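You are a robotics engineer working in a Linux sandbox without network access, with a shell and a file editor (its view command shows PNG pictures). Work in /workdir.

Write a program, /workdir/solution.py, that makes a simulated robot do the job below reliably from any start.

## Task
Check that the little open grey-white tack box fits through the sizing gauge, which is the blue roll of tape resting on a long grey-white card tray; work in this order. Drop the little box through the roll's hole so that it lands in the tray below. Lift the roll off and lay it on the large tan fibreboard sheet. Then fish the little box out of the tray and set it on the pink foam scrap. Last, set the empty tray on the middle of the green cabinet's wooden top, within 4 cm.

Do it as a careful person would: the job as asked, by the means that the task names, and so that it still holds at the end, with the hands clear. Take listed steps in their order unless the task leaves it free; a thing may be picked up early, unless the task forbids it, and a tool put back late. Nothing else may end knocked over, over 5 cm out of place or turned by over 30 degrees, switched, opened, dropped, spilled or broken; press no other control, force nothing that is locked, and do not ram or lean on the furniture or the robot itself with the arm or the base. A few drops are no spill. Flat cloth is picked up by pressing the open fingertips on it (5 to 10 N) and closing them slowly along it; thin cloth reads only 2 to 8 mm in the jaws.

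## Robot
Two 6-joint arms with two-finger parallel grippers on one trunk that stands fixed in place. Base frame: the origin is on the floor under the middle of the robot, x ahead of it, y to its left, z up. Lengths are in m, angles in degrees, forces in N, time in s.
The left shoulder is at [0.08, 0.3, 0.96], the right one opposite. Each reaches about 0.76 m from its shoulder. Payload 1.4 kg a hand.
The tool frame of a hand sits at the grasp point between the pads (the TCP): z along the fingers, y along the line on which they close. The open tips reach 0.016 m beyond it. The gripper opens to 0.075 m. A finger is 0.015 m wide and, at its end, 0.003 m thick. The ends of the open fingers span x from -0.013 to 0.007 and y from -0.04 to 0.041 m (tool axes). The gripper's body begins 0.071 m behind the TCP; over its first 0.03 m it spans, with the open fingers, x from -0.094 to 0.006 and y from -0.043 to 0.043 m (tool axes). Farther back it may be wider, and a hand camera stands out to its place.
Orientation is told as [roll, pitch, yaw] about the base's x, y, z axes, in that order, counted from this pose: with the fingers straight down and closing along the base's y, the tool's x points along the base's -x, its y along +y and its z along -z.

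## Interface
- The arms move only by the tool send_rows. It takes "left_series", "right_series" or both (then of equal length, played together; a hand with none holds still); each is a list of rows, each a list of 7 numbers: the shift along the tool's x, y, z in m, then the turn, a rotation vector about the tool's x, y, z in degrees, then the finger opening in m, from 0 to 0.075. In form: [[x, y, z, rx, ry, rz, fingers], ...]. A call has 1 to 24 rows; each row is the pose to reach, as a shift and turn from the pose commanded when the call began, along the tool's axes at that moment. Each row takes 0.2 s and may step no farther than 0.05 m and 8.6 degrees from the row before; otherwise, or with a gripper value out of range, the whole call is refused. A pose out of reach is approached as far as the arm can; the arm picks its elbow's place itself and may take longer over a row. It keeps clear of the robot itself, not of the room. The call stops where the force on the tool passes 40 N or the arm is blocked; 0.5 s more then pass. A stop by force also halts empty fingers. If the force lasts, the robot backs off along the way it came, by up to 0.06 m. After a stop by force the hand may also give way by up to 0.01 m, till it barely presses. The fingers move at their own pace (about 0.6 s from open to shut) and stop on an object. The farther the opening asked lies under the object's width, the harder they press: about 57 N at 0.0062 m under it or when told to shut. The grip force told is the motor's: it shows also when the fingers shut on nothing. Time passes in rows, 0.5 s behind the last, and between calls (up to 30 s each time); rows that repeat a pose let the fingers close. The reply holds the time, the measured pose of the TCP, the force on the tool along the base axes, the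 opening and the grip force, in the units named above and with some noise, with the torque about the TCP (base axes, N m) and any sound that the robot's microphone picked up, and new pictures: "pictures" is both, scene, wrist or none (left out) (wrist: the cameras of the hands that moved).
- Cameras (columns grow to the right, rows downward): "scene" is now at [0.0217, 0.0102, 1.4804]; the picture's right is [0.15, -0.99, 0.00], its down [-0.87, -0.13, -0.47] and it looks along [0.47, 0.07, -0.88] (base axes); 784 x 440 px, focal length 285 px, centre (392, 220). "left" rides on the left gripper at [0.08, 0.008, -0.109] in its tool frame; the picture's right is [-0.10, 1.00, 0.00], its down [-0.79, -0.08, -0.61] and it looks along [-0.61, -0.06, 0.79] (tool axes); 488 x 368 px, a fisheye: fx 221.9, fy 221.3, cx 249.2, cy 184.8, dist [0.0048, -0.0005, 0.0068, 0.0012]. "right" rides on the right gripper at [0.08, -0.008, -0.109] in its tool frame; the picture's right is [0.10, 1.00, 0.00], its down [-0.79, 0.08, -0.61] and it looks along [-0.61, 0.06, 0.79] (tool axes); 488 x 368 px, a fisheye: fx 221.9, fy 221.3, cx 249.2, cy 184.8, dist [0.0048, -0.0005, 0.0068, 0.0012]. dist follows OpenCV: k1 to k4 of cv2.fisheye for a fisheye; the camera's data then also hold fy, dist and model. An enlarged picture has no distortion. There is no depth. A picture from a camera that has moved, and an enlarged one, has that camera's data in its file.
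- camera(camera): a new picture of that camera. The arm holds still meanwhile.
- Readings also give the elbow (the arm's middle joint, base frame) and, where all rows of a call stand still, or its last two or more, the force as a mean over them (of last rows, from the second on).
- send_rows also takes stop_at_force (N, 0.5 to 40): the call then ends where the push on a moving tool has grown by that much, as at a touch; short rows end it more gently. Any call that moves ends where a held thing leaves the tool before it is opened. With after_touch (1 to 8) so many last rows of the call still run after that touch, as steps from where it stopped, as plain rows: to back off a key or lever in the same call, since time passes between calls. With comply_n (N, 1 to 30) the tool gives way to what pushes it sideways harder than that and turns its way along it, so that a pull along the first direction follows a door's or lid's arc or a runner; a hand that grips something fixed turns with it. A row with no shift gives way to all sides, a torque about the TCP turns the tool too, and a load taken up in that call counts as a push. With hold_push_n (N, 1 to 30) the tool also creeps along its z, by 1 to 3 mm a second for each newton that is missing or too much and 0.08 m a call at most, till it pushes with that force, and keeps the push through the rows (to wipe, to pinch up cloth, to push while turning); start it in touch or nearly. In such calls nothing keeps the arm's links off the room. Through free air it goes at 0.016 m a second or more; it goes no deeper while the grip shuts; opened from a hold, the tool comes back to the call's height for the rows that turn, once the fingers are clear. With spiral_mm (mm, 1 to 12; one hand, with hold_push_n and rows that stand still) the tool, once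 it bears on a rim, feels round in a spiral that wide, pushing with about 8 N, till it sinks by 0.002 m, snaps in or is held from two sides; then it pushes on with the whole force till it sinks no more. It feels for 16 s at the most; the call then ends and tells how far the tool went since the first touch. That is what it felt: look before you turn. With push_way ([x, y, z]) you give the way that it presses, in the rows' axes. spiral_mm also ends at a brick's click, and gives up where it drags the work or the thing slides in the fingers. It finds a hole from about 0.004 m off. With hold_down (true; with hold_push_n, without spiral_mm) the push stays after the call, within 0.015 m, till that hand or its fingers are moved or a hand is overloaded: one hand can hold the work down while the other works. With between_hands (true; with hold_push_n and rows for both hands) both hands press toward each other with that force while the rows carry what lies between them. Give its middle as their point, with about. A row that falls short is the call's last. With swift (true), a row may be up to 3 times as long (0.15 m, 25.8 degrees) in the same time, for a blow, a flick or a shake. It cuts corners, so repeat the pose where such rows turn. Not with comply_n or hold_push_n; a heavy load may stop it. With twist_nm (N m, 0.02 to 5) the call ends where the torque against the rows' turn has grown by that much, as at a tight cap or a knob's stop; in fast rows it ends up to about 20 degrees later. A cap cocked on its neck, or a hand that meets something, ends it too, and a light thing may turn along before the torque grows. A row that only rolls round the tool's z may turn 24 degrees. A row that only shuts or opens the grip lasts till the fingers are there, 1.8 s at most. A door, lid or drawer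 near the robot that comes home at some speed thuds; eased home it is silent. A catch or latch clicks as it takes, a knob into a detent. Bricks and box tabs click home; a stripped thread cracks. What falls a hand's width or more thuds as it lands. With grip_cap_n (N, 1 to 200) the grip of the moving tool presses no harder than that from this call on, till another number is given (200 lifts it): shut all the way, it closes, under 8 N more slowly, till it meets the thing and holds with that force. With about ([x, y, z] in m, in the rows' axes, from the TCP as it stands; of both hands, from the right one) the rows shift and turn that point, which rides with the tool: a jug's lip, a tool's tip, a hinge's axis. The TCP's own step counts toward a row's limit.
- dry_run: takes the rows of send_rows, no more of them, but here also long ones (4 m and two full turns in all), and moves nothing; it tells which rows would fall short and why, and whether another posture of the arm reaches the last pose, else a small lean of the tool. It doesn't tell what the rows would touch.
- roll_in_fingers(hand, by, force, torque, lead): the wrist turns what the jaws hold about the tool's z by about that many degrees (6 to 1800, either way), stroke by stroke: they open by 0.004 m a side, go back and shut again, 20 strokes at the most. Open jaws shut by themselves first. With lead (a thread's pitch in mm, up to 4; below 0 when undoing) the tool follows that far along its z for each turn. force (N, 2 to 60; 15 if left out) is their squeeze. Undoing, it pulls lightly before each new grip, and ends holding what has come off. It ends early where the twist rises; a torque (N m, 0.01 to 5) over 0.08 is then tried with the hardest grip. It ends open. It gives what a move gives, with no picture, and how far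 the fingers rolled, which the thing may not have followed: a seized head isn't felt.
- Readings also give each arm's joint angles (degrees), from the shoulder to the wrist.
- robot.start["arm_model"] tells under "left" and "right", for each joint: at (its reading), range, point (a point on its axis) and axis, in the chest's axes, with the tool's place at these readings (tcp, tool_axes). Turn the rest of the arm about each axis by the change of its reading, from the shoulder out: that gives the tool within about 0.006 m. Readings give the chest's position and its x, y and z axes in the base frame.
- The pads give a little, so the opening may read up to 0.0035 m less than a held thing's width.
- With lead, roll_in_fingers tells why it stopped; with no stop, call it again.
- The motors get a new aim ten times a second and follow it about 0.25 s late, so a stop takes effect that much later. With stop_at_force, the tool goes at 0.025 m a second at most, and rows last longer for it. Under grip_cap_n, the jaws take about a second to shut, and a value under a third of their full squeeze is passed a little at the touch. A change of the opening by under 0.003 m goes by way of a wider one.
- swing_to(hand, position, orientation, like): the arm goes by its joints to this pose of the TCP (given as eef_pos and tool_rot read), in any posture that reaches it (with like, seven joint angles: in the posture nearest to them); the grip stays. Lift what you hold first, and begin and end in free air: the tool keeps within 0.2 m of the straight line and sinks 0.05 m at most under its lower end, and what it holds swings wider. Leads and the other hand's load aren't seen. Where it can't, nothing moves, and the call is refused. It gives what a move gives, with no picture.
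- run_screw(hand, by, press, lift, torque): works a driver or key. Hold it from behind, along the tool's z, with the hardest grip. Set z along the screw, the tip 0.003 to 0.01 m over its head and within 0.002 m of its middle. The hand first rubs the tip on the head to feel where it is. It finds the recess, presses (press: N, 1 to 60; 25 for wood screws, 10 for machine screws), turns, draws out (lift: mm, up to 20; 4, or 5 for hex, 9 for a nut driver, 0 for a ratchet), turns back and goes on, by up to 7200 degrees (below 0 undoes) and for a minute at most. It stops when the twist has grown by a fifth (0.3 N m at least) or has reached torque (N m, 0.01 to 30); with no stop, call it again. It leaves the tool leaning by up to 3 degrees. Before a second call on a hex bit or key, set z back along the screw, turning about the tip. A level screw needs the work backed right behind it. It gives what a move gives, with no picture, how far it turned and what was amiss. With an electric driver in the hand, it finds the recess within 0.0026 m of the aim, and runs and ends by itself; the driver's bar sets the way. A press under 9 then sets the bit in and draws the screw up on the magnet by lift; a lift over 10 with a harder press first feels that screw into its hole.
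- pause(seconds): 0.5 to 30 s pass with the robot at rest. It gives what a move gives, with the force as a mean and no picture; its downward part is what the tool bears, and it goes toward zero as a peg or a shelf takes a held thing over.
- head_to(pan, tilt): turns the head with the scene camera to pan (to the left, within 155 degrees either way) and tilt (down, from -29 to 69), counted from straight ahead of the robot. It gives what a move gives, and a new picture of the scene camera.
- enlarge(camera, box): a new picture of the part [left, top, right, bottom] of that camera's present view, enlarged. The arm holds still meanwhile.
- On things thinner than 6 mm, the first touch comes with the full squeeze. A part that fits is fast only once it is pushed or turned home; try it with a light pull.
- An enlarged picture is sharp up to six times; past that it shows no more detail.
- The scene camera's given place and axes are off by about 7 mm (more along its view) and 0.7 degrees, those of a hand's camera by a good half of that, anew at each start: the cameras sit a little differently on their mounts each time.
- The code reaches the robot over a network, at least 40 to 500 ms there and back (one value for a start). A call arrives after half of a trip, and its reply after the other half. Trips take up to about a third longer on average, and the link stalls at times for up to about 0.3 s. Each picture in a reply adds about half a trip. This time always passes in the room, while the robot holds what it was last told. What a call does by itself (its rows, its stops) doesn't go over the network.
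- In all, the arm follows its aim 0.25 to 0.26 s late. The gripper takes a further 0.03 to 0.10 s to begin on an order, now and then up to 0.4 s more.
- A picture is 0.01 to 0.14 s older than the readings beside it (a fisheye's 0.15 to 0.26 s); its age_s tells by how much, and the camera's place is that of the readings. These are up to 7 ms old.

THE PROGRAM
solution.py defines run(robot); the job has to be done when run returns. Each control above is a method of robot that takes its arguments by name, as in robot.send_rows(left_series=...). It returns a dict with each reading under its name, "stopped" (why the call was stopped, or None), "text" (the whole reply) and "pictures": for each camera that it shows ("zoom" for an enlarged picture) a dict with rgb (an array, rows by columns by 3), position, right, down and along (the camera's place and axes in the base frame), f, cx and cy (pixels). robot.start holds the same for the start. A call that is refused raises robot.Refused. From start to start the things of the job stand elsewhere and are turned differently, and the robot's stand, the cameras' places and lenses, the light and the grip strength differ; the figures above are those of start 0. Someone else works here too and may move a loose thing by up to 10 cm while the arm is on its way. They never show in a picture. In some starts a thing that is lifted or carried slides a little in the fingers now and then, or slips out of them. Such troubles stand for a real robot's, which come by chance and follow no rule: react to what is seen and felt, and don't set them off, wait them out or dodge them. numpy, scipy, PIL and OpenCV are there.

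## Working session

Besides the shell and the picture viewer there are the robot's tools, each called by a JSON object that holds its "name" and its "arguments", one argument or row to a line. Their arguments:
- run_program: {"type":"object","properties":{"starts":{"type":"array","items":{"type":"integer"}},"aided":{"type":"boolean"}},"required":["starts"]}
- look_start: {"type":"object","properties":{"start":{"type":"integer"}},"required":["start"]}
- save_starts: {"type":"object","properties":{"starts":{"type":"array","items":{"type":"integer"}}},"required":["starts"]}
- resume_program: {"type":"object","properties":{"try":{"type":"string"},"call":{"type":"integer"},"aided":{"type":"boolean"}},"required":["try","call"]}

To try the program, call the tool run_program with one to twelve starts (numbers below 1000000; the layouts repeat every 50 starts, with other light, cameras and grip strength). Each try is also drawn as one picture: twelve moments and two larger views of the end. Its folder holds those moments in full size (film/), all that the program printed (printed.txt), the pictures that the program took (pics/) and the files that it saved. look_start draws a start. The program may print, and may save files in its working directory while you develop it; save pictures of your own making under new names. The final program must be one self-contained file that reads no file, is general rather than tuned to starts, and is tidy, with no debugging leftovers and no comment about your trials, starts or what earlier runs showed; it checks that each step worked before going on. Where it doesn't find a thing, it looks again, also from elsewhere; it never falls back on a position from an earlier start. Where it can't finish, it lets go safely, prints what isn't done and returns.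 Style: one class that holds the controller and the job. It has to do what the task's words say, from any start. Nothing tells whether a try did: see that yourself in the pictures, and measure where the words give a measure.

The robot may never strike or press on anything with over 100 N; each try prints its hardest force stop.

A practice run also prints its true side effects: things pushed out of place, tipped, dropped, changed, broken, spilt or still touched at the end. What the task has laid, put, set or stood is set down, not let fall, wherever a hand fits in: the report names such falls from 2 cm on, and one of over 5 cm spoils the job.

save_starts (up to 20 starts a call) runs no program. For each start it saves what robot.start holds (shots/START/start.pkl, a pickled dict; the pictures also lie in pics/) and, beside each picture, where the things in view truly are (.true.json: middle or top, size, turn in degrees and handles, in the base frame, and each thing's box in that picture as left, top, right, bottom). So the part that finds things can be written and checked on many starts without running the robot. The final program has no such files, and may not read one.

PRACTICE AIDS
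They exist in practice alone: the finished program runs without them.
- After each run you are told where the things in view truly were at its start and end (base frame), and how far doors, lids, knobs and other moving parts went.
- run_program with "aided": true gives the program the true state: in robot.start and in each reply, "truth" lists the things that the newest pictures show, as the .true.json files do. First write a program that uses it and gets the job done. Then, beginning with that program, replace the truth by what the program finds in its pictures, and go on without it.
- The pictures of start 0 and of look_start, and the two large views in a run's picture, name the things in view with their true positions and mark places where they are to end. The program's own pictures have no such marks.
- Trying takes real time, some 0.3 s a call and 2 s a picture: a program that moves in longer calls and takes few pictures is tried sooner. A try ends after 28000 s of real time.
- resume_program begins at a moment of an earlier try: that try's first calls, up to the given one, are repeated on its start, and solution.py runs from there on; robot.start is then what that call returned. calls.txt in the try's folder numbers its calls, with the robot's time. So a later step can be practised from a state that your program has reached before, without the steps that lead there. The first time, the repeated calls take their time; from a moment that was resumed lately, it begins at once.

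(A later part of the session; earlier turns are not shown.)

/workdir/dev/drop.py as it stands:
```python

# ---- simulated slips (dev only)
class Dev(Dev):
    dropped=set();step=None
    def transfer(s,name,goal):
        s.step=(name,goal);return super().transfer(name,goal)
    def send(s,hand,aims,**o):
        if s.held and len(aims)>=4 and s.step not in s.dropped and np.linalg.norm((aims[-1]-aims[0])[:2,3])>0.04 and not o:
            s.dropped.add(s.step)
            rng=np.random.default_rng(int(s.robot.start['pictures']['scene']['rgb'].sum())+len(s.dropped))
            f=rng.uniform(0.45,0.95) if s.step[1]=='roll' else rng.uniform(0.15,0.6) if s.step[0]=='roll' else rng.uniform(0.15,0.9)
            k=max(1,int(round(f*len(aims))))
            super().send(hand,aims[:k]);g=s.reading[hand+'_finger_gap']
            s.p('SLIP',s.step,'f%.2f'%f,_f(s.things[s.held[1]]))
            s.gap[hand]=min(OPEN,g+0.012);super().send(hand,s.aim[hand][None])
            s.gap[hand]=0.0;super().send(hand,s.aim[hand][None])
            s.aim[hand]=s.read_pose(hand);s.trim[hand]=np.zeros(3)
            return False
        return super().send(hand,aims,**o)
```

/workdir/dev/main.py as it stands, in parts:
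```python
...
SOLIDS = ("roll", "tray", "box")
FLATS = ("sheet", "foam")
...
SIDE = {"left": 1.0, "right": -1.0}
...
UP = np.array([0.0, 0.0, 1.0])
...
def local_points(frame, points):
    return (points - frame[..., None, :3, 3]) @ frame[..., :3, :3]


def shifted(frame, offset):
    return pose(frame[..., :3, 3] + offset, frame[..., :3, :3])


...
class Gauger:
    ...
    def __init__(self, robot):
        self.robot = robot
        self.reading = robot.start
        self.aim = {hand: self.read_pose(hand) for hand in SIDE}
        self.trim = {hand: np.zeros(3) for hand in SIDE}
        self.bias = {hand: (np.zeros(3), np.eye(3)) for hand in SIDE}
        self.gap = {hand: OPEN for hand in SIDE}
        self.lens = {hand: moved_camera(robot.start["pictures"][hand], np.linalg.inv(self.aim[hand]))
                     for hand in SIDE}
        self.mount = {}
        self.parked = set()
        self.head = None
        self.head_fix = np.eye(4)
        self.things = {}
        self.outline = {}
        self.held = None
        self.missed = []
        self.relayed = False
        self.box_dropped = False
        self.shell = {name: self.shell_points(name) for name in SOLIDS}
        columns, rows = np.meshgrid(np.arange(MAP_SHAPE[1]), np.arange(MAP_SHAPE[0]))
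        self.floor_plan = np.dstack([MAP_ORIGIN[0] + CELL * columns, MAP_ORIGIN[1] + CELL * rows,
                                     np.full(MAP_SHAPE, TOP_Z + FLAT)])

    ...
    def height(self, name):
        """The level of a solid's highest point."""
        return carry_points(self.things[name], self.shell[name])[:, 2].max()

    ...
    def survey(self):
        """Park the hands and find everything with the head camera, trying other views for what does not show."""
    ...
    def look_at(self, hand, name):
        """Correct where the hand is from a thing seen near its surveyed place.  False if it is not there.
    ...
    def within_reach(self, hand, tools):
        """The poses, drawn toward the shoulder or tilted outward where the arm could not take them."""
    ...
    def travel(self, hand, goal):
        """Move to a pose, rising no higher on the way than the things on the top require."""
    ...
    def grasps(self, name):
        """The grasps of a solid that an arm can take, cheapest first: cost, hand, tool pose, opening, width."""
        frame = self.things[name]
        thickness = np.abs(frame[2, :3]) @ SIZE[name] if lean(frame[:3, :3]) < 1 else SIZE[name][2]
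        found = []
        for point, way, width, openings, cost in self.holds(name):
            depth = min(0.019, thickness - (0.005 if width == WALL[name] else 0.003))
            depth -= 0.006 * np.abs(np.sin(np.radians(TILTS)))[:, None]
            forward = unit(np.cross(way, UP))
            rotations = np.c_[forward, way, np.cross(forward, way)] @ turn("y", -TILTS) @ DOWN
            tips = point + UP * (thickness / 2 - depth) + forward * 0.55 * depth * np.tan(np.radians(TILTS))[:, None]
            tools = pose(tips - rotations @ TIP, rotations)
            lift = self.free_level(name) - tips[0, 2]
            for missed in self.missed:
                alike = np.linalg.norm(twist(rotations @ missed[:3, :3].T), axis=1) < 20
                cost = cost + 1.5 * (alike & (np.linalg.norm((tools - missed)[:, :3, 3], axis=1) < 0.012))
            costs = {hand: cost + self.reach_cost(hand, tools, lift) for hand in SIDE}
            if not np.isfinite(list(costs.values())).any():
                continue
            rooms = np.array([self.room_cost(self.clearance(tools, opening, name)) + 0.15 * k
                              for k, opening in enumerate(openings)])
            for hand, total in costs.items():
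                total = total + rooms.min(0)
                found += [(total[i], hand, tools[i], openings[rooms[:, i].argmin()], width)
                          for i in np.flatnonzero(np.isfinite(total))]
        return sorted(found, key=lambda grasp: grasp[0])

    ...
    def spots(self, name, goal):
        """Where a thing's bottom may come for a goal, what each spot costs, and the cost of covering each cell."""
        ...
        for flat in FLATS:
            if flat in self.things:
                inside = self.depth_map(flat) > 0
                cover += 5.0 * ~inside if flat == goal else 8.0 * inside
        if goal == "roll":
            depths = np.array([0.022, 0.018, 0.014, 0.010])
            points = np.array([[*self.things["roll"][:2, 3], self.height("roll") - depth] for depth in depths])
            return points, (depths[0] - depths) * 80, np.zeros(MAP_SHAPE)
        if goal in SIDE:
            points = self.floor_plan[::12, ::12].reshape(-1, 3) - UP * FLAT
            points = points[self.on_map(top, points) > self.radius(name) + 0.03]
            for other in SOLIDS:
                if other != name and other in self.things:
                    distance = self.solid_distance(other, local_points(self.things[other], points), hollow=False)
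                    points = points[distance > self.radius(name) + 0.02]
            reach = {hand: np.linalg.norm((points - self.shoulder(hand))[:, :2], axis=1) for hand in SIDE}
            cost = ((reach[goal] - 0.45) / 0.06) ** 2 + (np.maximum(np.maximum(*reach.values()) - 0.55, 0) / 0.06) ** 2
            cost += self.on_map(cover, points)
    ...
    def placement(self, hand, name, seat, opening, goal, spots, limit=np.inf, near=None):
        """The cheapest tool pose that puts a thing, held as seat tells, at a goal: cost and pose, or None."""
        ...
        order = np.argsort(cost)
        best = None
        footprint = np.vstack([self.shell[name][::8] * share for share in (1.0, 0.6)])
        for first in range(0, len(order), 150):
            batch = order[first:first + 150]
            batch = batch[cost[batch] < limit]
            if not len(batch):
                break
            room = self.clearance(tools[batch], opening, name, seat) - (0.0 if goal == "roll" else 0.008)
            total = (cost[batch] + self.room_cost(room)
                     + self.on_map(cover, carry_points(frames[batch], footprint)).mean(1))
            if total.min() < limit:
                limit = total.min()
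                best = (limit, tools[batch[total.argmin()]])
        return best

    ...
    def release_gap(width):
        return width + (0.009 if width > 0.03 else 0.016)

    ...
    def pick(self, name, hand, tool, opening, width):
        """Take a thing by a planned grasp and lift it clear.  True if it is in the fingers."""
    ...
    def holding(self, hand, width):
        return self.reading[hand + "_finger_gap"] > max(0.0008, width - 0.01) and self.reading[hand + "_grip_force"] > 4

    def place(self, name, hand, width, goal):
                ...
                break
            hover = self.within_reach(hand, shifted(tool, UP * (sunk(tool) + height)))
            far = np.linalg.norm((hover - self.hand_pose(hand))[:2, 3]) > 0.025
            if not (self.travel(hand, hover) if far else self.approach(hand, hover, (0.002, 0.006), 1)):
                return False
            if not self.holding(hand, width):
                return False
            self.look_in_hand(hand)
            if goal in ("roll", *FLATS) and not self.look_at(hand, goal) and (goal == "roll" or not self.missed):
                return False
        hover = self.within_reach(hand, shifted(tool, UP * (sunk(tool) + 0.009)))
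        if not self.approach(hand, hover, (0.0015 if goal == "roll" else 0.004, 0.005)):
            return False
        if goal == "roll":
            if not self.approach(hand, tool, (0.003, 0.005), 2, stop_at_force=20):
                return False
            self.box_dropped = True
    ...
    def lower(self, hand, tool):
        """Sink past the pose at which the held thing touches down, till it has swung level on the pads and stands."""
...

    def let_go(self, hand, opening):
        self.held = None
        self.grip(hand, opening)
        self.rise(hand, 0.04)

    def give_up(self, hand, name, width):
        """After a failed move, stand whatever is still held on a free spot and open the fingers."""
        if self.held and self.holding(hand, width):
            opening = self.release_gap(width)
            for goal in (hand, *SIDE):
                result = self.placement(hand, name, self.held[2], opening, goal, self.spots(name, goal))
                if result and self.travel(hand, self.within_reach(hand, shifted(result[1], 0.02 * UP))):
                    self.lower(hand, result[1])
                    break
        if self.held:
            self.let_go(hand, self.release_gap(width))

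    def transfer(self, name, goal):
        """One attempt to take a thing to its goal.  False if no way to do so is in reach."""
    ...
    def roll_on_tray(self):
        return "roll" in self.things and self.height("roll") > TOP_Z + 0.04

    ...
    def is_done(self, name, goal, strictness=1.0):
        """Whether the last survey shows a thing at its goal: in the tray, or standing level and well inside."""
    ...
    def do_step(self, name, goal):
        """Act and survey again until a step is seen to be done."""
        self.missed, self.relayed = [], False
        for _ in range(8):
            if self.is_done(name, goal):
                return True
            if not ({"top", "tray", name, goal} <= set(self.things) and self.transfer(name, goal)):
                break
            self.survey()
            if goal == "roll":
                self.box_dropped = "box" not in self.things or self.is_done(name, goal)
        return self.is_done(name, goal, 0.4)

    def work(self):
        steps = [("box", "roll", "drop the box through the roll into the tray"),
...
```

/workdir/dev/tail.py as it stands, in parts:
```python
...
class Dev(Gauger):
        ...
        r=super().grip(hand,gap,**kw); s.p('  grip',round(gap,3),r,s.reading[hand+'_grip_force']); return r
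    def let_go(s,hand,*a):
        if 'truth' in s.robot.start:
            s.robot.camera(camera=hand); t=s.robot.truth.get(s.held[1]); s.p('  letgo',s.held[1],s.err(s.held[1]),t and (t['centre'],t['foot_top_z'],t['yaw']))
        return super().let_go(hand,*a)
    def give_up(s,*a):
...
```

```bash
cd /workdir; f(){ dev/lg "$@" 210 | grep -v "    appr" | sed -E 's/ top\([^)]*\)//'; echo; }; f 014_start102 12 22; f 014_start105 13 26; f 014_start108 125 158; f 014_start103 274 310; f 014_start104 49 125
```

```text
[12] survey True 12 roll(0.480 -0.053 0.912 y-0 t0)ERR[-2.3 4.9 0.5]t0 tray(0.479 -0.053 0.885 y44 t0)ERR[-2.7 4.9 0.0]t0 box(0.327 -0.063 0.878 y105 t0)ERR[-2.8 5.9 0.0]t0 sheet(0.378 0.103 0.872 y0 t0) foam(0
[12] plan box roll ('right', '(0.328 -0.066 0.890 h105 s0 t18)', 0.066, 0.036, 'roll') 0.1s
[15]   mount right [5.2 3.7 -1.4]
[16]   look box False q0.65  [0.0 0.0 0.0] [0.0 0.0 0.0] bias [0.0 0.0 0.0] [0.0 0.0 0.0] 
[16] GIVE UP ('right', 'box')

[13] survey True 13 roll(0.501 0.005 0.912 y-0 t0)ERR[0.0 10.7 0.5]t0 tray(0.500 0.005 0.885 y45 t0)ERR[-0.5 10.8 0.0]t0 box(0.411 -0.129 0.878 y62 t0)ERR[-0.9 11.5 0.0]t0 sheet(0.423 0.177 0.872 y0 t0) foam(0.
[13] plan box roll ('right', '(0.409 -0.133 0.890 h62 s0 t30)', 0.066, 0.036, 'roll') 0.1s
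[16]   mount right [1.6 1.4 -0.8]
[17]   look box True q0.90  [-1.0 9.0 -0.3] [-0.3 0.8 -0.5] bias [-3.0 -8.6 0.3] [-0.1 -0.8 0.5] 
[20]   look box False q0.33  [0.0 0.0 0.0] [0.0 0.0 0.0] bias [-3.0 -8.6 0.3] [-0.1 -0.8 0.5] 
[20] GIVE UP ('right', 'box')

[127] survey True 5 roll(0.498 0.101 0.882 y0 t0)ERR[0.2 3.7 -1.5]t1 tray(0.537 -0.025 0.885 y45 t0)ERR[-1.5 3.4 0.0]t0 box(0.539 -0.024 0.882 y45 t0)ERR[-1.4 3.5 0.0]t0 sheet(0.476 0.196 0.872 y0 t0) foam(0.63
[127] plan roll sheet ('left', '(0.530 0.136 0.893 h-45 s0 t22)', 0.046, 0.0165, 'sheet') 0.2s
[130]   look roll True q0.85  [4.5 8.8 -3.6] [-2.4 0.1 -0.0] bias [4.2 -8.2 1.9] [-0.7 0.7 -0.0] 
[133]   look roll True q0.84  [-0.2 -1.3 1.2] [0.1 -0.2 -0.0] bias [3.9 -6.9 0.7] [-0.8 0.9 -0.0] 
[141]   grip 0.0 0.0175 33.1
[144]   inhand True q0.76 [-4.2 1.0 1.6] [0.2 -0.2 -0.1] gap 0.0175 ERR[1.0 5.7 -1.1]t1
[145] STOP stopped in row 9 (left hand): the held thing left the tool; the commanded pose is now the measured one
[146] GIVE UP ('left', 'roll')
[147]   letgo roll ERR[-5.6 44.3 39.8]t0 ([0.485, 0.139, 0.884], [0.872, 0.897], -162.0)
[149]   grip 0.033 0.032 0.1
[156] survey True 5 roll(0.485 0.143 0.882 y-0 t0)ERR[0.1 3.6 -1.5]t0 tray(0.537 -0.025 0.885 y45 t0)ERR[-1.5 3.4 0.0]t0 box(0.539 -0.024 0.882 y46 t0)ERR[-1.3 3.5 0.0]t0 sheet(0.476 0.196 0.872 y0 t0) foam(0.6
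[156] plan roll sheet ('left', '(0.443 0.121 0.893 h-60 s0 t22)', 0.046, 0.0165, 'sheet') 0.2s

[274] survey True 8 roll(0.424 0.105 0.882 y-0 t0)ERR[7.4 6.5 -1.5]t0 tray(0.558 -0.116 0.885 y46 t0)ERR[6.6 7.0 0.0]t0 box(0.581 -0.182 0.888 y47 t90)ERR[7.5 8.5 0.0]t90 sheet(0.424 0.106 0.872 y0 t0) foam(0.5
[274] plan box foam ('right', '(0.578 -0.179 0.904 h-43 s0 t34)', 0.075, 0.05, 'right') 0.1s
[277]   look box True q0.85  [3.6 -2.9 -2.6] [-0.8 0.3 -1.8] bias [-10.7 -4.8 0.3] [1.4 -0.4 0.8] 
[280]   look box True q0.85  [-0.2 -0.6 0.3] [0.8 -0.3 0.9] bias [-10.3 -4.2 0.0] [0.7 0.1 -0.1] 
[292]   grip 0.0 0.0487 22.6
[295]   inhand True q0.77 [-2.5 0.1 4.4] [0.4 10.1 -0.1] gap 0.0487 ERR[11.5 4.9 -3.4]t90
[296] STOP stopped in row 8 (right hand): the held thing left the tool; the commanded pose is now the measured one
[297] GIVE UP ('right', 'box')
[298]   letgo box ERR[-87.5 86.5 63.3]t177 ([0.598, -0.205, 0.879], [0.87, 0.888], -130.0)
[300]   grip 0.059 0.0585 0.2
[310] survey True 8 roll(0.424 0.105 0.882 y-0 t0)ERR[7.4 6.5 -1.5]t0 tray(0.558 -0.116 0.885 y46 t0)ERR[6.6 7.0 0.0]t0 box(0.608 -0.198 0.878 y51 t180)ERR[10.2 7.3 -1.0]t177 sheet(0.424 0.106 0.872 y0 t0) foam
[310] plan box foam ('right', '(0.604 -0.203 0.888 h51 s0 t48)', 0.066, 0.036, 'right') 0.1s

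[49] survey True 7 roll(0.514 -0.019 0.912 y-0 t0)ERR[8.1 -7.6 0.5]t0 tray(0.513 -0.018 0.885 y44 t0)ERR[7.5 -7.4 0.0]t0 box(0.469 -0.108 0.888 y148 t90)ERR[8.1 -7.2 0.0]t90 sheet(0.413 0.138 0.872 y0 t0) foam(
[49] plan box roll ('right', '(0.460 -0.103 0.904 h-32 s0 t30)', 0.032, 0.016, 'right') 0.2s
[52]   look box True q0.86  [2.7 -0.8 3.0] [1.1 1.2 -0.1] bias [1.3 24.5 7.5] [-2.0 -6.2 0.2] 
[55]   look box True q0.86  [-0.7 0.0 0.4] [0.2 0.8 -0.2] bias [1.9 24.1 7.1] [-2.6 -6.8 0.5] 
[67]   grip 0.0 0.0147 25.4
[70]   inhand True q0.84 [-2.5 -0.8 0.4] [0.0 -6.5 -0.8] gap 0.0147 ERR[8.8 -8.9 0.5]t87
[73]   inhand True q0.84 [0.2 -0.1 1.5] [0.3 4.9 0.1] gap 0.0147 ERR[11.8 6.7 -1.1]t90
[80]   letgo box ERR[11.2 7.2 -1.2]t90 ([0.307, 0.061, 0.891], [0.87, 0.912], 162.0)
[82]   grip 0.032 0.0317 0.0
[93] survey True 9 roll(0.514 -0.019 0.912 y-0 t0)ERR[8.1 -7.6 0.5]t0 tray(0.513 -0.018 0.885 y44 t0)ERR[7.4 -7.4 0.0]t0 box(0.315 0.055 0.888 y162 t90)ERR[10.1 -5.7 0.0]t90 sheet(0.413 0.138 0.872 y0 t0) foam(
[93] plan box roll ('left', '(0.315 0.056 0.904 h72 s0 t-10)', 0.075, 0.05, 'roll') 0.1s
[96]   mount left [1.6 -4.7 4.9]
[97]   look box True q0.85  [13.0 3.7 -3.7] [0.7 0.1 1.1] bias [-6.9 -11.7 3.7] [-0.4 -0.5 -1.1] 
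[100]   look box True q0.85  [1.3 -0.0 0.1] [0.1 1.1 0.4] bias [-7.9 -12.6 3.6] [0.3 -1.4 -1.5] 
[110]   grip 0.0 0.0482 24.2
[113]   inhand True q0.92 [-3.2 0.6 1.6] [0.1 0.1 0.2] gap 0.0482 ERR[10.1 -4.7 -2.1]t90
[113] GIVE UP ('left', 'box')
[121]   letgo box ERR[12.1 -0.8 -3.3]t151 ([0.379, -0.005, 0.886], [0.87, 0.902], 82.0)
[123]   grip 0.059 0.0592 0.1
```

```bash
cd /workdir; python - <<'E'
p='dev/main.py';s=open(p).read()
def rep(a,b):
    global s
    assert s.count(a)==1,(a,s.count(a));s=s.replace(a,b)
rep("""        self.relayed = False
        self.box_dropped = False
""","""        self.relayed = False
        self.slipped = False
        self.box_dropped = False
""")
rep("""        if goal in SIDE:
            points = self.floor_plan""","""        if goal == "tray":
            return np.array([[*self.things["tray"][:2, 3], self.height("tray")]]), np.zeros(1), cover
        if goal in SIDE:
            points = self.floor_plan""")
rep("""seat) - (0.0 if goal == "roll" else 0.008)""","""seat) - (0.0 if goal in SOLIDS else 0.008)""")
rep("""            if goal in ("roll", *FLATS) and not self.look_at(hand, goal) and (goal == "roll" or not self.missed):""",
"""            if goal in SOLIDS + FLATS and not self.look_at(hand, goal) and (goal in SOLIDS or not self.missed):""")
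rep("""    def let_go(self, hand, opening):
        self.held = None
""","""    def let_go(self, hand, opening, slipped=False):
        self.held, self.slipped = None, slipped
""")
rep("""        if self.held and self.holding(hand, width):
            opening = self.release_gap(width)
            for goal in (hand, *SIDE):
                result = self.placement(hand, name, self.held[2], opening, goal, self.spots(name, goal))
                if result and self.travel(hand, self.within_reach(hand, shifted(result[1], 0.02 * UP))):
                    self.lower(hand, result[1])
                    break
        if self.held:
            self.let_go(hand, self.release_gap(width))
""","""        if not self.held:
            return
        opening = self.release_gap(width)
        for goal in (hand, *SIDE):
            if self.holding(hand, width):
                result = self.placement(hand, name, self.held[2], opening, goal, self.spots(name, goal))
                if result and self.travel(hand, self.within_reach(hand, shifted(result[1], 0.02 * UP))):
                    self.lower(hand, result[1])
                    break
        self.let_go(hand, opening, slipped=not self.holding(hand, width))
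""")
rep("""        frame = self.things[name]
        upright = abs""","""        frame = self.things[name]
        if goal == "tray":
            x, y, _ = local_points(self.things["tray"], frame[None, :3, 3])[0]
            return self.roll_on_tray() and abs(x) < 0.035 and abs(y) < 0.018
        upright = abs""")
rep("""        \"\"\"Act and survey again until a step is seen to be done.\"\"\"
        self.missed, self.relayed = [], False
        for _ in range(8):
            if self.is_done(name, goal):
                return True
            if not ({"top", "tray", name, goal} <= set(self.things) and self.transfer(name, goal)):
                break
""","""        \"\"\"Act and survey again until a step is seen to be done.

        A thing that has merely fallen onto its place is set down anew, and a roll that has left the tray goes back on
        it before the box is dropped.
        \"\"\"
        self.missed, self.relayed, self.slipped = [], False, False
        for _ in range(10):
            if self.is_done(name, goal) and (goal == "roll" or not self.slipped):
                return True
            move = ("roll", "tray") if goal == "roll" and not self.is_done("roll", "tray") else (name, goal)
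            if not ({"top", "tray", name, goal} <= set(self.things) and self.transfer(*move)):
                break
""")
open(p,'w').write(s)
p='dev/tail.py';s=open(p).read()
rep("def let_go(s,hand,*a):","def let_go(s,hand,*a,**kw):")
rep("return super().let_go(hand,*a)","return super().let_go(hand,*a,**kw)")
open(p,'w').write(s)
E
cat > dev/off.py <<'E'

# ---- roll taken off the tray first (dev only)
class Dev(Dev):
    def work(s):
        s.survey();p=None
        for cost,hand,tool,opening,width in s.grasps('roll')[:1]:
            s.pick('roll',hand,tool,opening,width);s.give_up(hand,'roll',width)
        super().work()
E
cat dev/main.py dev/tail.py dev/off.py > solution.py; python -c "import ast;ast.parse(open('solution.py').read())"
```

```text
(no output)
```

{"name": "run_program", "arguments": {
  "starts": [111,112,113],
  "aided": true
}}

```text
start 111: the program ran to its end; ended at 328 s after 253 calls; force stops 0; side effects: none; picture: runs/017_start111/film.png
truly, at the start (base frame, m): small tack box middle [0.395, -0.052, 0.878], turned 65.0 degrees; white card tray middle [0.515, 0.05, 0.885], turned -135.0 degrees; masking tape middle [0.515, 0.05, 0.912], turned -135.0 degrees; tan fibreboard sheet middle [0.481, 0.228, 0.871], turned 36.0 degrees; pink foam offcut middle [0.578, -0.144, 0.871], turned 114.0 degrees; green cabinet worktop top [0.642, 0.076, 0.87], turned -45.0 degrees; top green cabinet drawer middle [0.595, 0.03, 0.744], slid to 0.0 (shut 0.0, open 0.445)
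truly, at the end (base frame, m): small tack box middle [0.571, -0.143, 0.88], turned 50.0 degrees; white card tray middle [0.647, 0.074, 0.885], turned -168.0 degrees; masking tape middle [0.481, 0.214, 0.884], turned -83.0 degrees; tan fibreboard sheet middle [0.482, 0.223, 0.871], turned 36.0 degrees; pink foam offcut middle [0.582, -0.148, 0.871], turned 114.0 degrees; green cabinet worktop top [0.642, 0.076, 0.87], turned -45.0 degrees
truly, parts that move: top green cabinet drawer slides from 0 (shut) to 445 (open) mm: 0 at the start, 0 to 0 on the way, 0 at the end; second green cabinet drawer slides from 0 (shut) to 445 (open) mm: 0 at the start, 0 to 0 on the way, 0 at the end; third green cabinet drawer slides from 0 (shut) to 445 (open) mm: 0 at the start, 0 to 0 on the way, 0 at the end
GIVE UP 30 ('left', 'roll')
Done: the box passed the gauge, and roll, box and tray are in their places.

start 112: the program ran to its end; ended at 338 s after 216 calls; force stops 0; side effects: none; picture: runs/017_start112/film.png
truly, at the start (base frame, m): small tack box middle [0.345, -0.066, 0.878], turned -158.0 degrees; white card tray middle [0.501, -0.064, 0.885], turned -135.0 degrees; masking tape middle [0.501, -0.064, 0.912], turned -135.0 degrees; tan fibreboard sheet middle [0.427, 0.121, 0.871], turned -21.0 degrees; pink foam offcut middle [0.677, -0.139, 0.871], turned -133.0 degrees; green cabinet worktop top [0.607, 0.041, 0.87], turned -45.0 degrees; top green cabinet drawer middle [0.56, -0.006, 0.744], slid to 0.0 (shut 0.0, open 0.445); second green cabinet drawer middle [0.56, -0.006, 0.609], slid to 0.0 (shut 0.0, open 0.445)
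truly, at the end (base frame, m): small tack box middle [0.677, -0.147, 0.88], turned -80.0 degrees; white card tray middle [0.61, 0.047, 0.885], turned -159.0 degrees; masking tape middle [0.415, 0.111, 0.884], turned -136.0 degrees; tan fibreboard sheet middle [0.427, 0.121, 0.871], turned -21.0 degrees; pink foam offcut middle [0.678, -0.139, 0.871], turned -133.0 degrees; green cabinet worktop top [0.607, 0.041, 0.87], turned -45.0 degrees
truly, parts that move: top green cabinet drawer slides from 0 (shut) to 445 (open) mm: 0 at the start, 0 to 0 on the way, 0 at the end; second green cabinet drawer slides from 0 (shut) to 445 (open) mm: 0 at the start, 0 to 0 on the way, 0 at the end; third green cabinet drawer slides from 0 (shut) to 445 (open) mm: 0 at the start, 0 to 0 on the way, 0 at the end
GIVE UP 32 ('right', 'roll')
Done: the box passed the gauge, and roll, box and tray are in their places.

start 113: the program ran to its end; ended at 274 s after 254 calls; force stops 0; side effects: none; picture: runs/017_start113/film.png
truly, at the start (base frame, m): small tack box middle [0.315, -0.072, 0.878], turned -121.0 degrees; white card tray middle [0.504, -0.08, 0.885], turned -135.0 degrees; masking tape middle [0.504, -0.08, 0.912], turned -135.0 degrees; tan fibreboard sheet middle [0.429, 0.087, 0.871], turned -32.0 degrees; pink foam offcut middle [0.509, -0.198, 0.871], turned 22.0 degrees; green cabinet worktop top [0.607, -0.03, 0.87], turned -45.0 degrees; top green cabinet drawer middle [0.56, -0.076, 0.744], slid to 0.0 (shut 0.0, open 0.445); second green cabinet drawer middle [0.56, -0.076, 0.609], slid to 0.0 (shut 0.0, open 0.445); packet of tacks middle [0.787, -0.08, 0.873], turned -135.0 degrees
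truly, at the end (base frame, m): small tack box middle [0.512, -0.195, 0.88], turned -119.0 degrees; white card tray middle [0.609, -0.031, 0.885], turned 150.0 degrees; masking tape middle [0.415, 0.08, 0.884], turned 168.0 degrees; tan fibreboard sheet middle [0.429, 0.087, 0.871], turned -32.0 degrees; pink foam offcut middle [0.509, -0.198, 0.871], turned 22.0 degrees; green cabinet worktop top [0.607, -0.03, 0.87], turned -45.0 degrees; top green cabinet drawer middle [0.56, -0.076, 0.744], slid to 0.0 (shut 0.0, open 0.445)
truly, parts that move: top green cabinet drawer slides from 0 (shut) to 445 (open) mm: 0 at the start, 0 to 0 on the way, 0 at the end; second green cabinet drawer slides from 0 (shut) to 445 (open) mm: 0 at the start, 0 to 0 on the way, 0 at the end; third green cabinet drawer slides from 0 (shut) to 445 (open) mm: 0 at the start, 0 to 0 on the way, 0 at the end
GIVE UP 32 ('right', 'roll')
Done: the box passed the gauge, and roll, box and tray are in their places.
```

```bash
cd /workdir; python dev/rep.py 017 190; for r in 111 112 113; do grep -E "survey|plan" runs/017_start$r/log.txt | sed -E 's/ (sheet|foam|top)\([^)]*\)//g' | cut -c1-200 | sed -n 2,5p; done
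```

```text
017_start111 roll>tray:l t22 w16 | box>roll:r t38 w36 | roll>sheet:l t26 w16 | box>foam:l t46 w50 | tray>top:l t34 w3
   [30] GIVE UP ('left', 'roll')
   [77] letgo roll ERR[-1.6 -5.0 -1.2]t4 ([0.516, 0.049, 0.916], [0.898, 0.935], -71.0)
   [127] letgo box ERR[-3.1 -5.3 -1.7]t1 ([0.515, 0.048, 0.91], [0.901, 0.918], 47.0)
   [199] appr True (0.559 -0.138 0.889 h-40 s0 t48) miss [4.1 -3.8 5.1] calls 4 F [6.0 -5.5 3.1]
017_start112 box>roll:r t26 w36 | roll>sheet:r t26 w16 | box>foam:r t38 w50 | tray>top:l t34 w3
   [30] STOP stopped in row 3 (right hand): the held thing left the tool; the commanded pose is now the measured one
   [32] GIVE UP ('right', 'roll')
   [33] letgo roll ERR[8.2 -2.9 39.1]t0 ([0.496, -0.06, 0.912], [0.9, 0.925], -140.0)
   [81] letgo box ERR[-1.2 -0.1 0.0]t3 ([0.498, -0.059, 0.913], [0.904, 0.922], -135.0)
017_start113 roll>tray:r t22 w16 | box>roll:r t26 w36 | roll>sheet:r t22 w16 | box>foam:r t34 w50 | tray>top:r t30 w3
   [32] GIVE UP ('right', 'roll')
   [78] appr True (0.470 -0.115 0.919 h-40 s-0 t30) miss [-0.0 2.0 8.9] calls 4 F [4.9 5.3 8.2]
   [79] letgo roll ERR[-6.6 -2.5 4.5]t4 ([0.51, -0.078, 0.915], [0.897, 0.932], 164.0)
[47] survey True 8 roll(0.392 0.097 0.882 y-0 t0)ERR[-1.4 -4.9 -0.5]t1 tray(0.512 0.045 0.885 y45 t0)ERR[-3.4 -6.1 0.0]t0 box(0.392 -0.056 0.878 y64 t0)ERR[-3.5 -3.8 0.0]t0
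[47] plan roll tray ('left', '(0.346 0.112 0.893 h-105 s0 t22)', 0.046, 0.0165, 'tray') 0.8s
[88] survey True 7 roll(0.513 0.043 0.912 y-0 t0)ERR[-4.0 -5.3 0.5]t0 tray(0.513 0.045 0.885 y45 t0)ERR[-4.2 -5.1 0.0]t0 box(0.392 -0.056 0.878 y64 t0)ERR[-3.5 -3.8 0.0]t0
[88] plan box roll ('right', '(0.392 -0.054 0.889 h64 s0 t38)', 0.066, 0.036, 'roll') 0.2s
[43] survey True 6 roll(0.497 -0.060 0.912 y-0 t0)ERR[0.5 0.4 0.5]t0 tray(0.501 -0.064 0.885 y45 t0)ERR[0.2 -0.3 0.0]t0 box(0.345 -0.066 0.878 y22 t0)ERR[0.4 0.4 0.0]t0
[43] plan box roll ('right', '(0.342 -0.067 0.890 h22 s0 t26)', 0.066, 0.036, 'roll') 0.1s
[90] survey True 5 roll(0.497 -0.060 0.912 y-0 t0)ERR[0.5 0.4 0.5]t0 tray(0.501 -0.064 0.885 y45 t0)ERR[0.1 -0.3 0.0]t0 box(0.498 -0.060 0.882 y43 t0)ERR[0.5 0.4 0.0]t0
[90] plan roll sheet ('right', '(0.506 -0.106 0.923 h15 s0 t26)', 0.046, 0.0165, 'sheet') 0.1s
[49] survey True 8 roll(0.412 -0.005 0.882 y-0 t0)ERR[1.3 -2.0 -1.5]t1 tray(0.504 -0.083 0.885 y44 t0)ERR[-0.3 -3.1 0.0]t0 box(0.315 -0.073 0.878 y58 t0)ERR[0.3 -1.2 0.0]t0
[49] plan roll tray ('right', '(0.410 -0.053 0.893 h-0 s0 t22)', 0.046, 0.0165, 'tray') 0.8s
[89] survey True 6 roll(0.510 -0.081 0.912 y-0 t0)ERR[-0.3 -3.4 0.5]t0 tray(0.505 -0.083 0.885 y45 t0)ERR[-0.2 -2.6 0.0]t0 box(0.315 -0.073 0.878 y58 t0)ERR[0.2 -1.2 0.0]t0
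[89] plan box roll ('right', '(0.313 -0.077 0.890 h58 s0 t26)', 0.066, 0.036, 'roll') 0.1s
```

```bash
cd /workdir; sed -i "s/dropped=set();step=None/dropped={('tray','top')};step=None/" dev/drop.py; cat dev/main.py dev/tail.py dev/drop.py > solution.py; python -c "import ast;ast.parse(open('solution.py').read())"
```

```text
(no output)
```

{"name": "run_program", "arguments": {
  "starts": [156,159,217,175,179,171,188,114,115,116],
  "aided": true
}}

```text
start 156: the program ran to its end; ended at 412 s after 268 calls; force stops 0; side effects: none; picture: runs/018_start156/film.png
truly, at the start (base frame, m): small tack box middle [0.52, -0.096, 0.878], turned 147.0 degrees; white card tray middle [0.571, 0.006, 0.885], turned -135.0 degrees; masking tape middle [0.571, 0.006, 0.912], turned -135.0 degrees; tan fibreboard sheet middle [0.39, 0.102, 0.871], turned 40.0 degrees; pink foam offcut middle [0.703, -0.081, 0.871], turned 87.0 degrees; green cabinet worktop top [0.677, 0.112, 0.87], turned -45.0 degrees; top green cabinet drawer middle [0.631, 0.065, 0.744], slid to 0.0 (shut 0.0, open 0.445)
truly, at the end (base frame, m): small tack box middle [0.443, 0.066, 0.88], turned -153.0 degrees; white card tray middle [0.572, 0.003, 0.885], turned -135.0 degrees; masking tape middle [0.394, 0.085, 0.894], turned -116.0 degrees; tan fibreboard sheet middle [0.396, 0.099, 0.871], turned 40.0 degrees; pink foam offcut middle [0.703, -0.081, 0.871], turned 87.0 degrees; green cabinet worktop top [0.677, 0.112, 0.87], turned -45.0 degrees
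truly, parts that move: top green cabinet drawer slides from 0 (shut) to 445 (open) mm: 0 at the start, 0 to 0 on the way, 0 at the end; second green cabinet drawer slides from 0 (shut) to 445 (open) mm: 0 at the start, 0 to 0 on the way, 0 at the end; third green cabinet drawer slides from 0 (shut) to 445 (open) mm: 0 at the start, 0 to 0 on the way, 0 at the end
GIVE UP 37 ('right', 'box')
GIVE UP 96 ('left', 'roll')
Not done: set the box on the foam scrap; set the tray on the middle of the top.

start 159: the program ran to its end; ended at 306 s after 262 calls; force stops 0; side effects: none; picture: runs/018_start159/film.png
truly, at the start (base frame, m): small tack box middle [0.527, 0.006, 0.878], turned 59.0 degrees; white card tray middle [0.65, -0.135, 0.885], turned -180.0 degrees; masking tape middle [0.65, -0.135, 0.912], turned 180.0 degrees; tan fibreboard sheet middle [0.681, 0.031, 0.871], turned 0.0 degrees; pink foam offcut middle [0.644, -0.391, 0.871], turned 23.0 degrees; green cabinet worktop top [0.758, -0.2, 0.87], turned -90.0 degrees; top green cabinet drawer middle [0.692, -0.2, 0.744], slid to 0.0 (shut 0.0, open 0.445); second green cabinet drawer middle [0.692, -0.2, 0.609], slid to 0.0 (shut 0.0, open 0.445)
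truly, at the end (base frame, m): small tack box middle [0.641, -0.384, 0.88], turned -30.0 degrees; white card tray middle [0.756, -0.194, 0.885], turned -151.0 degrees; masking tape middle [0.664, 0.009, 0.884], turned 175.0 degrees; tan fibreboard sheet middle [0.684, 0.032, 0.871], turned 0.0 degrees; pink foam offcut middle [0.644, -0.39, 0.871], turned 23.0 degrees; green cabinet worktop top [0.758, -0.2, 0.87], turned -90.0 degrees
truly, parts that move: top green cabinet drawer slides from 0 (shut) to 445 (open) mm: 0 at the start, 0 to 0 on the way, 0 at the end; second green cabinet drawer slides from 0 (shut) to 445 (open) mm: 0 at the start, 0 to 0 on the way, 0 at the end; third green cabinet drawer slides from 0 (shut) to 445 (open) mm: 0 at the start, 0 to 0 on the way, 0 at the end
GIVE UP 42 ('right', 'box')
GIVE UP 84 ('right', 'roll')
GIVE UP 162 ('right', 'box')
Done: the box passed the gauge, and roll, box and tray are in their places.

start 217: the program ran to its end; ended at 241 s after 201 calls; force stops 0; side effects: none; picture: runs/018_start217/film.png
truly, at the start (base frame, m): small tack box middle [0.537, -0.175, 0.878], turned 86.0 degrees; white card tray middle [0.585, -0.052, 0.885], turned -135.0 degrees; masking tape middle [0.585, -0.052, 0.912], turned -135.0 degrees; tan fibreboard sheet middle [0.522, 0.143, 0.871], turned 137.0 degrees; pink foam offcut middle [0.706, -0.125, 0.871], turned -59.0 degrees; green cabinet worktop top [0.642, 0.006, 0.87], turned -45.0 degrees; top green cabinet drawer middle [0.595, -0.041, 0.744], slid to 0.0 (shut 0.0, open 0.445); second green cabinet drawer middle [0.595, -0.041, 0.609], slid to 0.0 (shut 0.0, open 0.445)
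truly, at the end (base frame, m): small tack box middle [0.575, -0.044, 0.882], turned 40.0 degrees; white card tray middle [0.581, -0.052, 0.885], turned -137.0 degrees; masking tape middle [0.537, 0.15, 0.884], turned 170.0 degrees; tan fibreboard sheet middle [0.522, 0.143, 0.871], turned 137.0 degrees; pink foam offcut middle [0.706, -0.125, 0.871], turned -59.0 degrees; green cabinet worktop top [0.642, 0.006, 0.87], turned -45.0 degrees
truly, parts that move: top green cabinet drawer slides from 0 (shut) to 445 (open) mm: 0 at the start, 0 to 0 on the way, 0 at the end; second green cabinet drawer slides from 0 (shut) to 445 (open) mm: 0 at the start, 0 to 0 on the way, 0 at the end; third green cabinet drawer slides from 0 (shut) to 445 (open) mm: 0 at the start, 0 to 0 on the way, 0 at the end
GIVE UP 39 ('right', 'box')
GIVE UP 62 ('left', 'roll')
GIVE UP 99 ('right', 'roll')
GIVE UP 170 ('left', 'box')
GIVE UP 191 ('left', 'box')
Not done: set the box on the foam scrap; set the tray on the middle of the top.

start 175: the program ran to its end; ended at 604 s after 504 calls; force stops 0; side effects: none; picture: runs/018_start175/film.png
truly, at the start (base frame, m): small tack box middle [0.507, -0.084, 0.878], turned 39.0 degrees; white card tray middle [0.65, -0.132, 0.885], turned -180.0 degrees; masking tape middle [0.65, -0.132, 0.912], turned 180.0 degrees; tan fibreboard sheet middle [0.561, 0.099, 0.871], turned -63.0 degrees; pink foam offcut middle [0.674, -0.256, 0.871], turned -19.0 degrees; green cabinet worktop top [0.758, -0.1, 0.87], turned -90.0 degrees; top green cabinet drawer middle [0.692, -0.1, 0.744], slid to 0.0 (shut 0.0, open 0.445)
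truly, at the end (base frame, m): small tack box middle [0.682, -0.262, 0.88], turned 18.0 degrees; white card tray middle [0.661, -0.148, 0.885], turned -179.0 degrees; masking tape middle [0.547, 0.102, 0.884], turned 137.0 degrees; tan fibreboard sheet middle [0.561, 0.099, 0.871], turned -63.0 degrees; pink foam offcut middle [0.68, -0.255, 0.871], turned -18.0 degrees; green cabinet worktop top [0.758, -0.1, 0.87], turned -90.0 degrees
truly, parts that move: top green cabinet drawer slides from 0 (shut) to 445 (open) mm: 0 at the start, 0 to 0 on the way, 0 at the end; second green cabinet drawer slides from 0 (shut) to 445 (open) mm: 0 at the start, 0 to 0 on the way, 0 at the end; third green cabinet drawer slides from 0 (shut) to 445 (open) mm: 0 at the start, 0 to 0 on the way, 0 at the end
GIVE UP 38 ('right', 'box')
GIVE UP 81 ('right', 'roll')
GIVE UP 149 ('right', 'box')
GIVE UP 162 ('right', 'box')
GIVE UP 198 ('right', 'box')
Not done: set the box on the foam scrap; set the tray on the middle of the top.

start 179: the program ran to its end; ended at 585 s after 418 calls; force stops 0; side effects: none; picture: runs/018_start179/film.png
truly, at the start (base frame, m): small tack box middle [0.501, -0.108, 0.878], turned -3.0 degrees; white card tray middle [0.6, 0.007, 0.885], turned -90.0 degrees; masking tape middle [0.6, 0.007, 0.912], turned -90.0 degrees; tan fibreboard sheet middle [0.383, 0.035, 0.871], turned -8.0 degrees; pink foam offcut middle [0.71, -0.047, 0.871], turned -96.0 degrees; green cabinet worktop top [0.6, 0.158, 0.87], turned 0.0 degrees; packet of tacks middle [0.8, 0.207, 0.873], turned -90.0 degrees; top green cabinet drawer middle [0.6, 0.092, 0.744], slid to 0.0 (shut 0.0, open 0.445)
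truly, at the end (base frame, m): small tack box middle [0.703, -0.056, 0.88], turned 99.0 degrees; white card tray middle [0.603, 0.152, 0.885], turned -41.0 degrees; masking tape middle [0.372, 0.026, 0.884], turned -171.0 degrees; tan fibreboard sheet middle [0.378, 0.031, 0.871], turned -8.0 degrees; pink foam offcut middle [0.718, -0.041, 0.871], turned -97.0 degrees; green cabinet worktop top [0.6, 0.158, 0.87], turned 0.0 degrees
truly, parts that move: top green cabinet drawer slides from 0 (shut) to 445 (open) mm: 0 at the start, 0 to 0 on the way, 0 at the end; second green cabinet drawer slides from 0 (shut) to 445 (open) mm: 0 at the start, 0 to 0 on the way, 0 at the end; third green cabinet drawer slides from 0 (shut) to 445 (open) mm: 0 at the start, 0 to 0 on the way, 0 at the end
GIVE UP 36 ('right', 'box')
GIVE UP 117 ('right', 'box')
GIVE UP 137 ('right', 'box')
GIVE UP 222 ('left', 'roll')
GIVE UP 300 ('right', 'box')
GIVE UP 363 ('right', 'box')
Done: the box passed the gauge, and roll, box and tray are in their places.

start 171: the program ran to its end; ended at 509 s after 433 calls; force stops 0; side effects: none; picture: runs/018_start171/film.png
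truly, at the start (base frame, m): small tack box middle [0.53, -0.002, 0.878], turned -51.0 degrees; white card tray middle [0.65, -0.151, 0.885], turned -180.0 degrees; masking tape middle [0.65, -0.151, 0.912], turned 180.0 degrees; tan fibreboard sheet middle [0.7, -0.001, 0.871], turned -179.0 degrees; pink foam offcut middle [0.596, -0.428, 0.871], turned -34.0 degrees; top green cabinet drawer middle [0.692, -0.2, 0.744], slid to 0.0 (shut 0.0, open 0.445); second green cabinet drawer middle [0.692, -0.2, 0.609], slid to 0.0 (shut 0.0, open 0.445)
truly, at the end (base frame, m): small tack box middle [0.53, -0.049, 0.895], turned -59.0 degrees; white card tray middle [0.65, -0.151, 0.885], turned -180.0 degrees; masking tape middle [0.65, -0.151, 0.912], turned -180.0 degrees; tan fibreboard sheet middle [0.7, -0.001, 0.871], turned -179.0 degrees; pink foam offcut middle [0.596, -0.428, 0.871], turned -34.0 degrees; green cabinet worktop top [0.758, -0.2, 0.87], turned -90.0 degrees
truly, parts that move: top green cabinet drawer slides from 0 (shut) to 445 (open) mm: 0 at the start, 0 to 0 on the way, 0 at the end; second green cabinet drawer slides from 0 (shut) to 445 (open) mm: 0 at the start, 0 to 0 on the way, 0 at the end
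GIVE UP 40 ('right', 'box')
Not done: drop the box through the roll into the tray; lay the roll on the fibreboard sheet; set the box on the foam scrap; set the tray on the middle of the top.

start 188: the program ran to its end; ended at 407 s after 342 calls; force stops 0; side effects: none; picture: runs/018_start188/film.png
truly, at the start (base frame, m): small tack box middle [0.423, -0.083, 0.878], turned 9.0 degrees; white card tray middle [0.547, 0.05, 0.885], turned -90.0 degrees; masking tape middle [0.547, 0.05, 0.912], turned -90.0 degrees; tan fibreboard sheet middle [0.387, 0.055, 0.871], turned 0.0 degrees; pink foam offcut middle [0.68, -0.075, 0.871], turned 80.0 degrees; green cabinet worktop top [0.6, 0.158, 0.87], turned 0.0 degrees; top green cabinet drawer middle [0.6, 0.092, 0.744], slid to 0.0 (shut 0.0, open 0.445); packet of tacks middle [0.747, 0.25, 0.873], turned -90.0 degrees; second green cabinet drawer middle [0.6, 0.092, 0.609], slid to 0.0 (shut 0.0, open 0.445)
truly, at the end (base frame, m): small tack box middle [0.678, -0.068, 0.88], turned -160.0 degrees; white card tray middle [0.599, 0.163, 0.885], turned -71.0 degrees; masking tape middle [0.378, 0.041, 0.884], turned -37.0 degrees; tan fibreboard sheet middle [0.387, 0.055, 0.871], turned 0.0 degrees; pink foam offcut middle [0.682, -0.074, 0.871], turned 80.0 degrees; green cabinet worktop top [0.6, 0.158, 0.87], turned 0.0 degrees
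truly, parts that move: top green cabinet drawer slides from 0 (shut) to 445 (open) mm: 0 at the start, 0 to 0 on the way, 0 at the end; second green cabinet drawer slides from 0 (shut) to 445 (open) mm: 0 at the start, 0 to 0 on the way, 0 at the end; third green cabinet drawer slides from 0 (shut) to 445 (open) mm: 0 at the start, 0 to 0 on the way, 0 at the end
GIVE UP 40 ('left', 'box')
GIVE UP 121 ('left', 'roll')
GIVE UP 198 ('right', 'box')
Done: the box passed the gauge, and roll, box and tray are in their places.

start 114: the program ran to its end; ended at 260 s after 204 calls; force stops 0; side effects: none; picture: runs/018_start114/film.png
truly, at the start (base frame, m): small tack box middle [0.507, -0.179, 0.878], turned 163.0 degrees; white card tray middle [0.559, -0.064, 0.885], turned -135.0 degrees; masking tape middle [0.559, -0.064, 0.912], turned -135.0 degrees; tan fibreboard sheet middle [0.42, 0.093, 0.871], turned 135.0 degrees; pink foam offcut middle [0.661, -0.151, 0.871], turned 37.0 degrees; green cabinet worktop top [0.607, 0.041, 0.87], turned -45.0 degrees; top green cabinet drawer middle [0.56, -0.006, 0.744], slid to 0.0 (shut 0.0, open 0.445); second green cabinet drawer middle [0.56, -0.006, 0.609], slid to 0.0 (shut 0.0, open 0.445)
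truly, at the end (base frame, m): small tack box middle [0.419, -0.058, 0.878], turned -177.0 degrees; white card tray middle [0.561, -0.062, 0.885], turned -133.0 degrees; masking tape middle [0.561, -0.062, 0.912], turned -133.0 degrees; tan fibreboard sheet middle [0.42, 0.093, 0.871], turned 135.0 degrees; pink foam offcut middle [0.661, -0.151, 0.871], turned 37.0 degrees; green cabinet worktop top [0.607, 0.041, 0.87], turned -45.0 degrees
truly, parts that move: top green cabinet drawer slides from 0 (shut) to 445 (open) mm: 0 at the start, 0 to 0 on the way, 0 at the end; second green cabinet drawer slides from 0 (shut) to 445 (open) mm: 0 at the start, 0 to 0 on the way, 0 at the end
GIVE UP 37 ('right', 'box')
GIVE UP 51 ('right', 'box')
GIVE UP 70 ('right', 'box')
GIVE UP 81 ('right', 'box')
GIVE UP 92 ('right', 'box')
GIVE UP 104 ('right', 'box')
GIVE UP 115 ('right', 'box')
GIVE UP 131 ('right', 'box')
GIVE UP 170 ('right', 'box')
GIVE UP 196 ('right', 'box')
Not done: drop the box through the roll into the tray; lay the roll on the fibreboard sheet; set the box on the foam scrap; set the tray on the middle of the top.

start 115: the program ran to its end; ended at 646 s after 503 calls; force stops 0; side effects: none; picture: runs/018_start115/film.png
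truly, at the start (base frame, m): small tack box middle [0.379, 0.068, 0.878], turned -21.0 degrees; white card tray middle [0.569, 0.067, 0.885], turned -135.0 degrees; masking tape middle [0.569, 0.067, 0.912], turned -135.0 degrees; tan fibreboard sheet middle [0.498, 0.231, 0.871], turned -131.0 degrees; pink foam offcut middle [0.634, -0.174, 0.871], turned -76.0 degrees; green cabinet worktop top [0.677, 0.112, 0.87], turned -45.0 degrees; top green cabinet drawer middle [0.631, 0.065, 0.744], slid to 0.0 (shut 0.0, open 0.445); second green cabinet drawer middle [0.631, 0.065, 0.609], slid to 0.0 (shut 0.0, open 0.445)
truly, at the end (base frame, m): small tack box middle [0.635, -0.178, 0.88], turned 160.0 degrees; white card tray middle [0.673, 0.114, 0.885], turned -169.0 degrees; masking tape middle [0.494, 0.245, 0.884], turned -175.0 degrees; tan fibreboard sheet middle [0.498, 0.231, 0.871], turned -131.0 degrees; pink foam offcut middle [0.634, -0.174, 0.871], turned -76.0 degrees; green cabinet worktop top [0.677, 0.112, 0.87], turned -45.0 degrees
truly, parts that move: top green cabinet drawer slides from 0 (shut) to 445 (open) mm: 0 at the start, 0 to 0 on the way, 0 at the end; second green cabinet drawer slides from 0 (shut) to 445 (open) mm: 0 at the start, 0 to 0 on the way, 0 at the end; third green cabinet drawer slides from 0 (shut) to 445 (open) mm: 0 at the start, 0 to 0 on the way, 0 at the end
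GIVE UP 39 ('right', 'box')
GIVE UP 97 ('left', 'box')
GIVE UP 123 ('left', 'box')
GIVE UP 327 ('left', 'roll')
GIVE UP 404 ('right', 'box')
Done: the box passed the gauge, and roll, box and tray are in their places.

start 116: the program ran to its end; ended at 446 s after 312 calls; force stops 0; side effects: none; picture: runs/018_start116/film.png
truly, at the start (base frame, m): small tack box middle [0.324, -0.129, 0.878], turned 113.0 degrees; white card tray middle [0.508, -0.129, 0.885], turned -135.0 degrees; masking tape middle [0.508, -0.129, 0.912], turned -135.0 degrees; tan fibreboard sheet middle [0.454, 0.034, 0.871], turned 45.0 degrees; pink foam offcut middle [0.591, -0.341, 0.871], turned 104.0 degrees; green cabinet worktop top [0.607, -0.03, 0.87], turned -45.0 degrees; top green cabinet drawer middle [0.56, -0.076, 0.744], slid to 0.0 (shut 0.0, open 0.445); second green cabinet drawer middle [0.56, -0.076, 0.609], slid to 0.0 (shut 0.0, open 0.445); packet of tacks middle [0.79, -0.129, 0.873], turned -135.0 degrees
truly, at the end (base frame, m): small tack box middle [0.583, -0.336, 0.88], turned 109.0 degrees; white card tray middle [0.61, -0.033, 0.885], turned 161.0 degrees; masking tape middle [0.455, 0.02, 0.884], turned 178.0 degrees; tan fibreboard sheet middle [0.455, 0.032, 0.871], turned 45.0 degrees; pink foam offcut middle [0.591, -0.339, 0.871], turned 104.0 degrees; green cabinet worktop top [0.607, -0.03, 0.87], turned -45.0 degrees; top green cabinet drawer middle [0.56, -0.076, 0.744], slid to 0.0 (shut 0.0, open 0.445)
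truly, parts that move: top green cabinet drawer slides from 0 (shut) to 445 (open) mm: 0 at the start, 0 to 0 on the way, 0 at the end; second green cabinet drawer slides from 0 (shut) to 445 (open) mm: 0 at the start, 0 to 0 on the way, 0 at the end; third green cabinet drawer slides from 0 (shut) to 445 (open) mm: 0 at the start, 0 to 0 on the way, 0 at the end
GIVE UP 18 ('right', 'box')
GIVE UP 50 ('right', 'box')
GIVE UP 136 ('right', 'roll')
GIVE UP 213 ('right', 'box')
Done: the box passed the gauge, and roll, box and tray are in their places.
```

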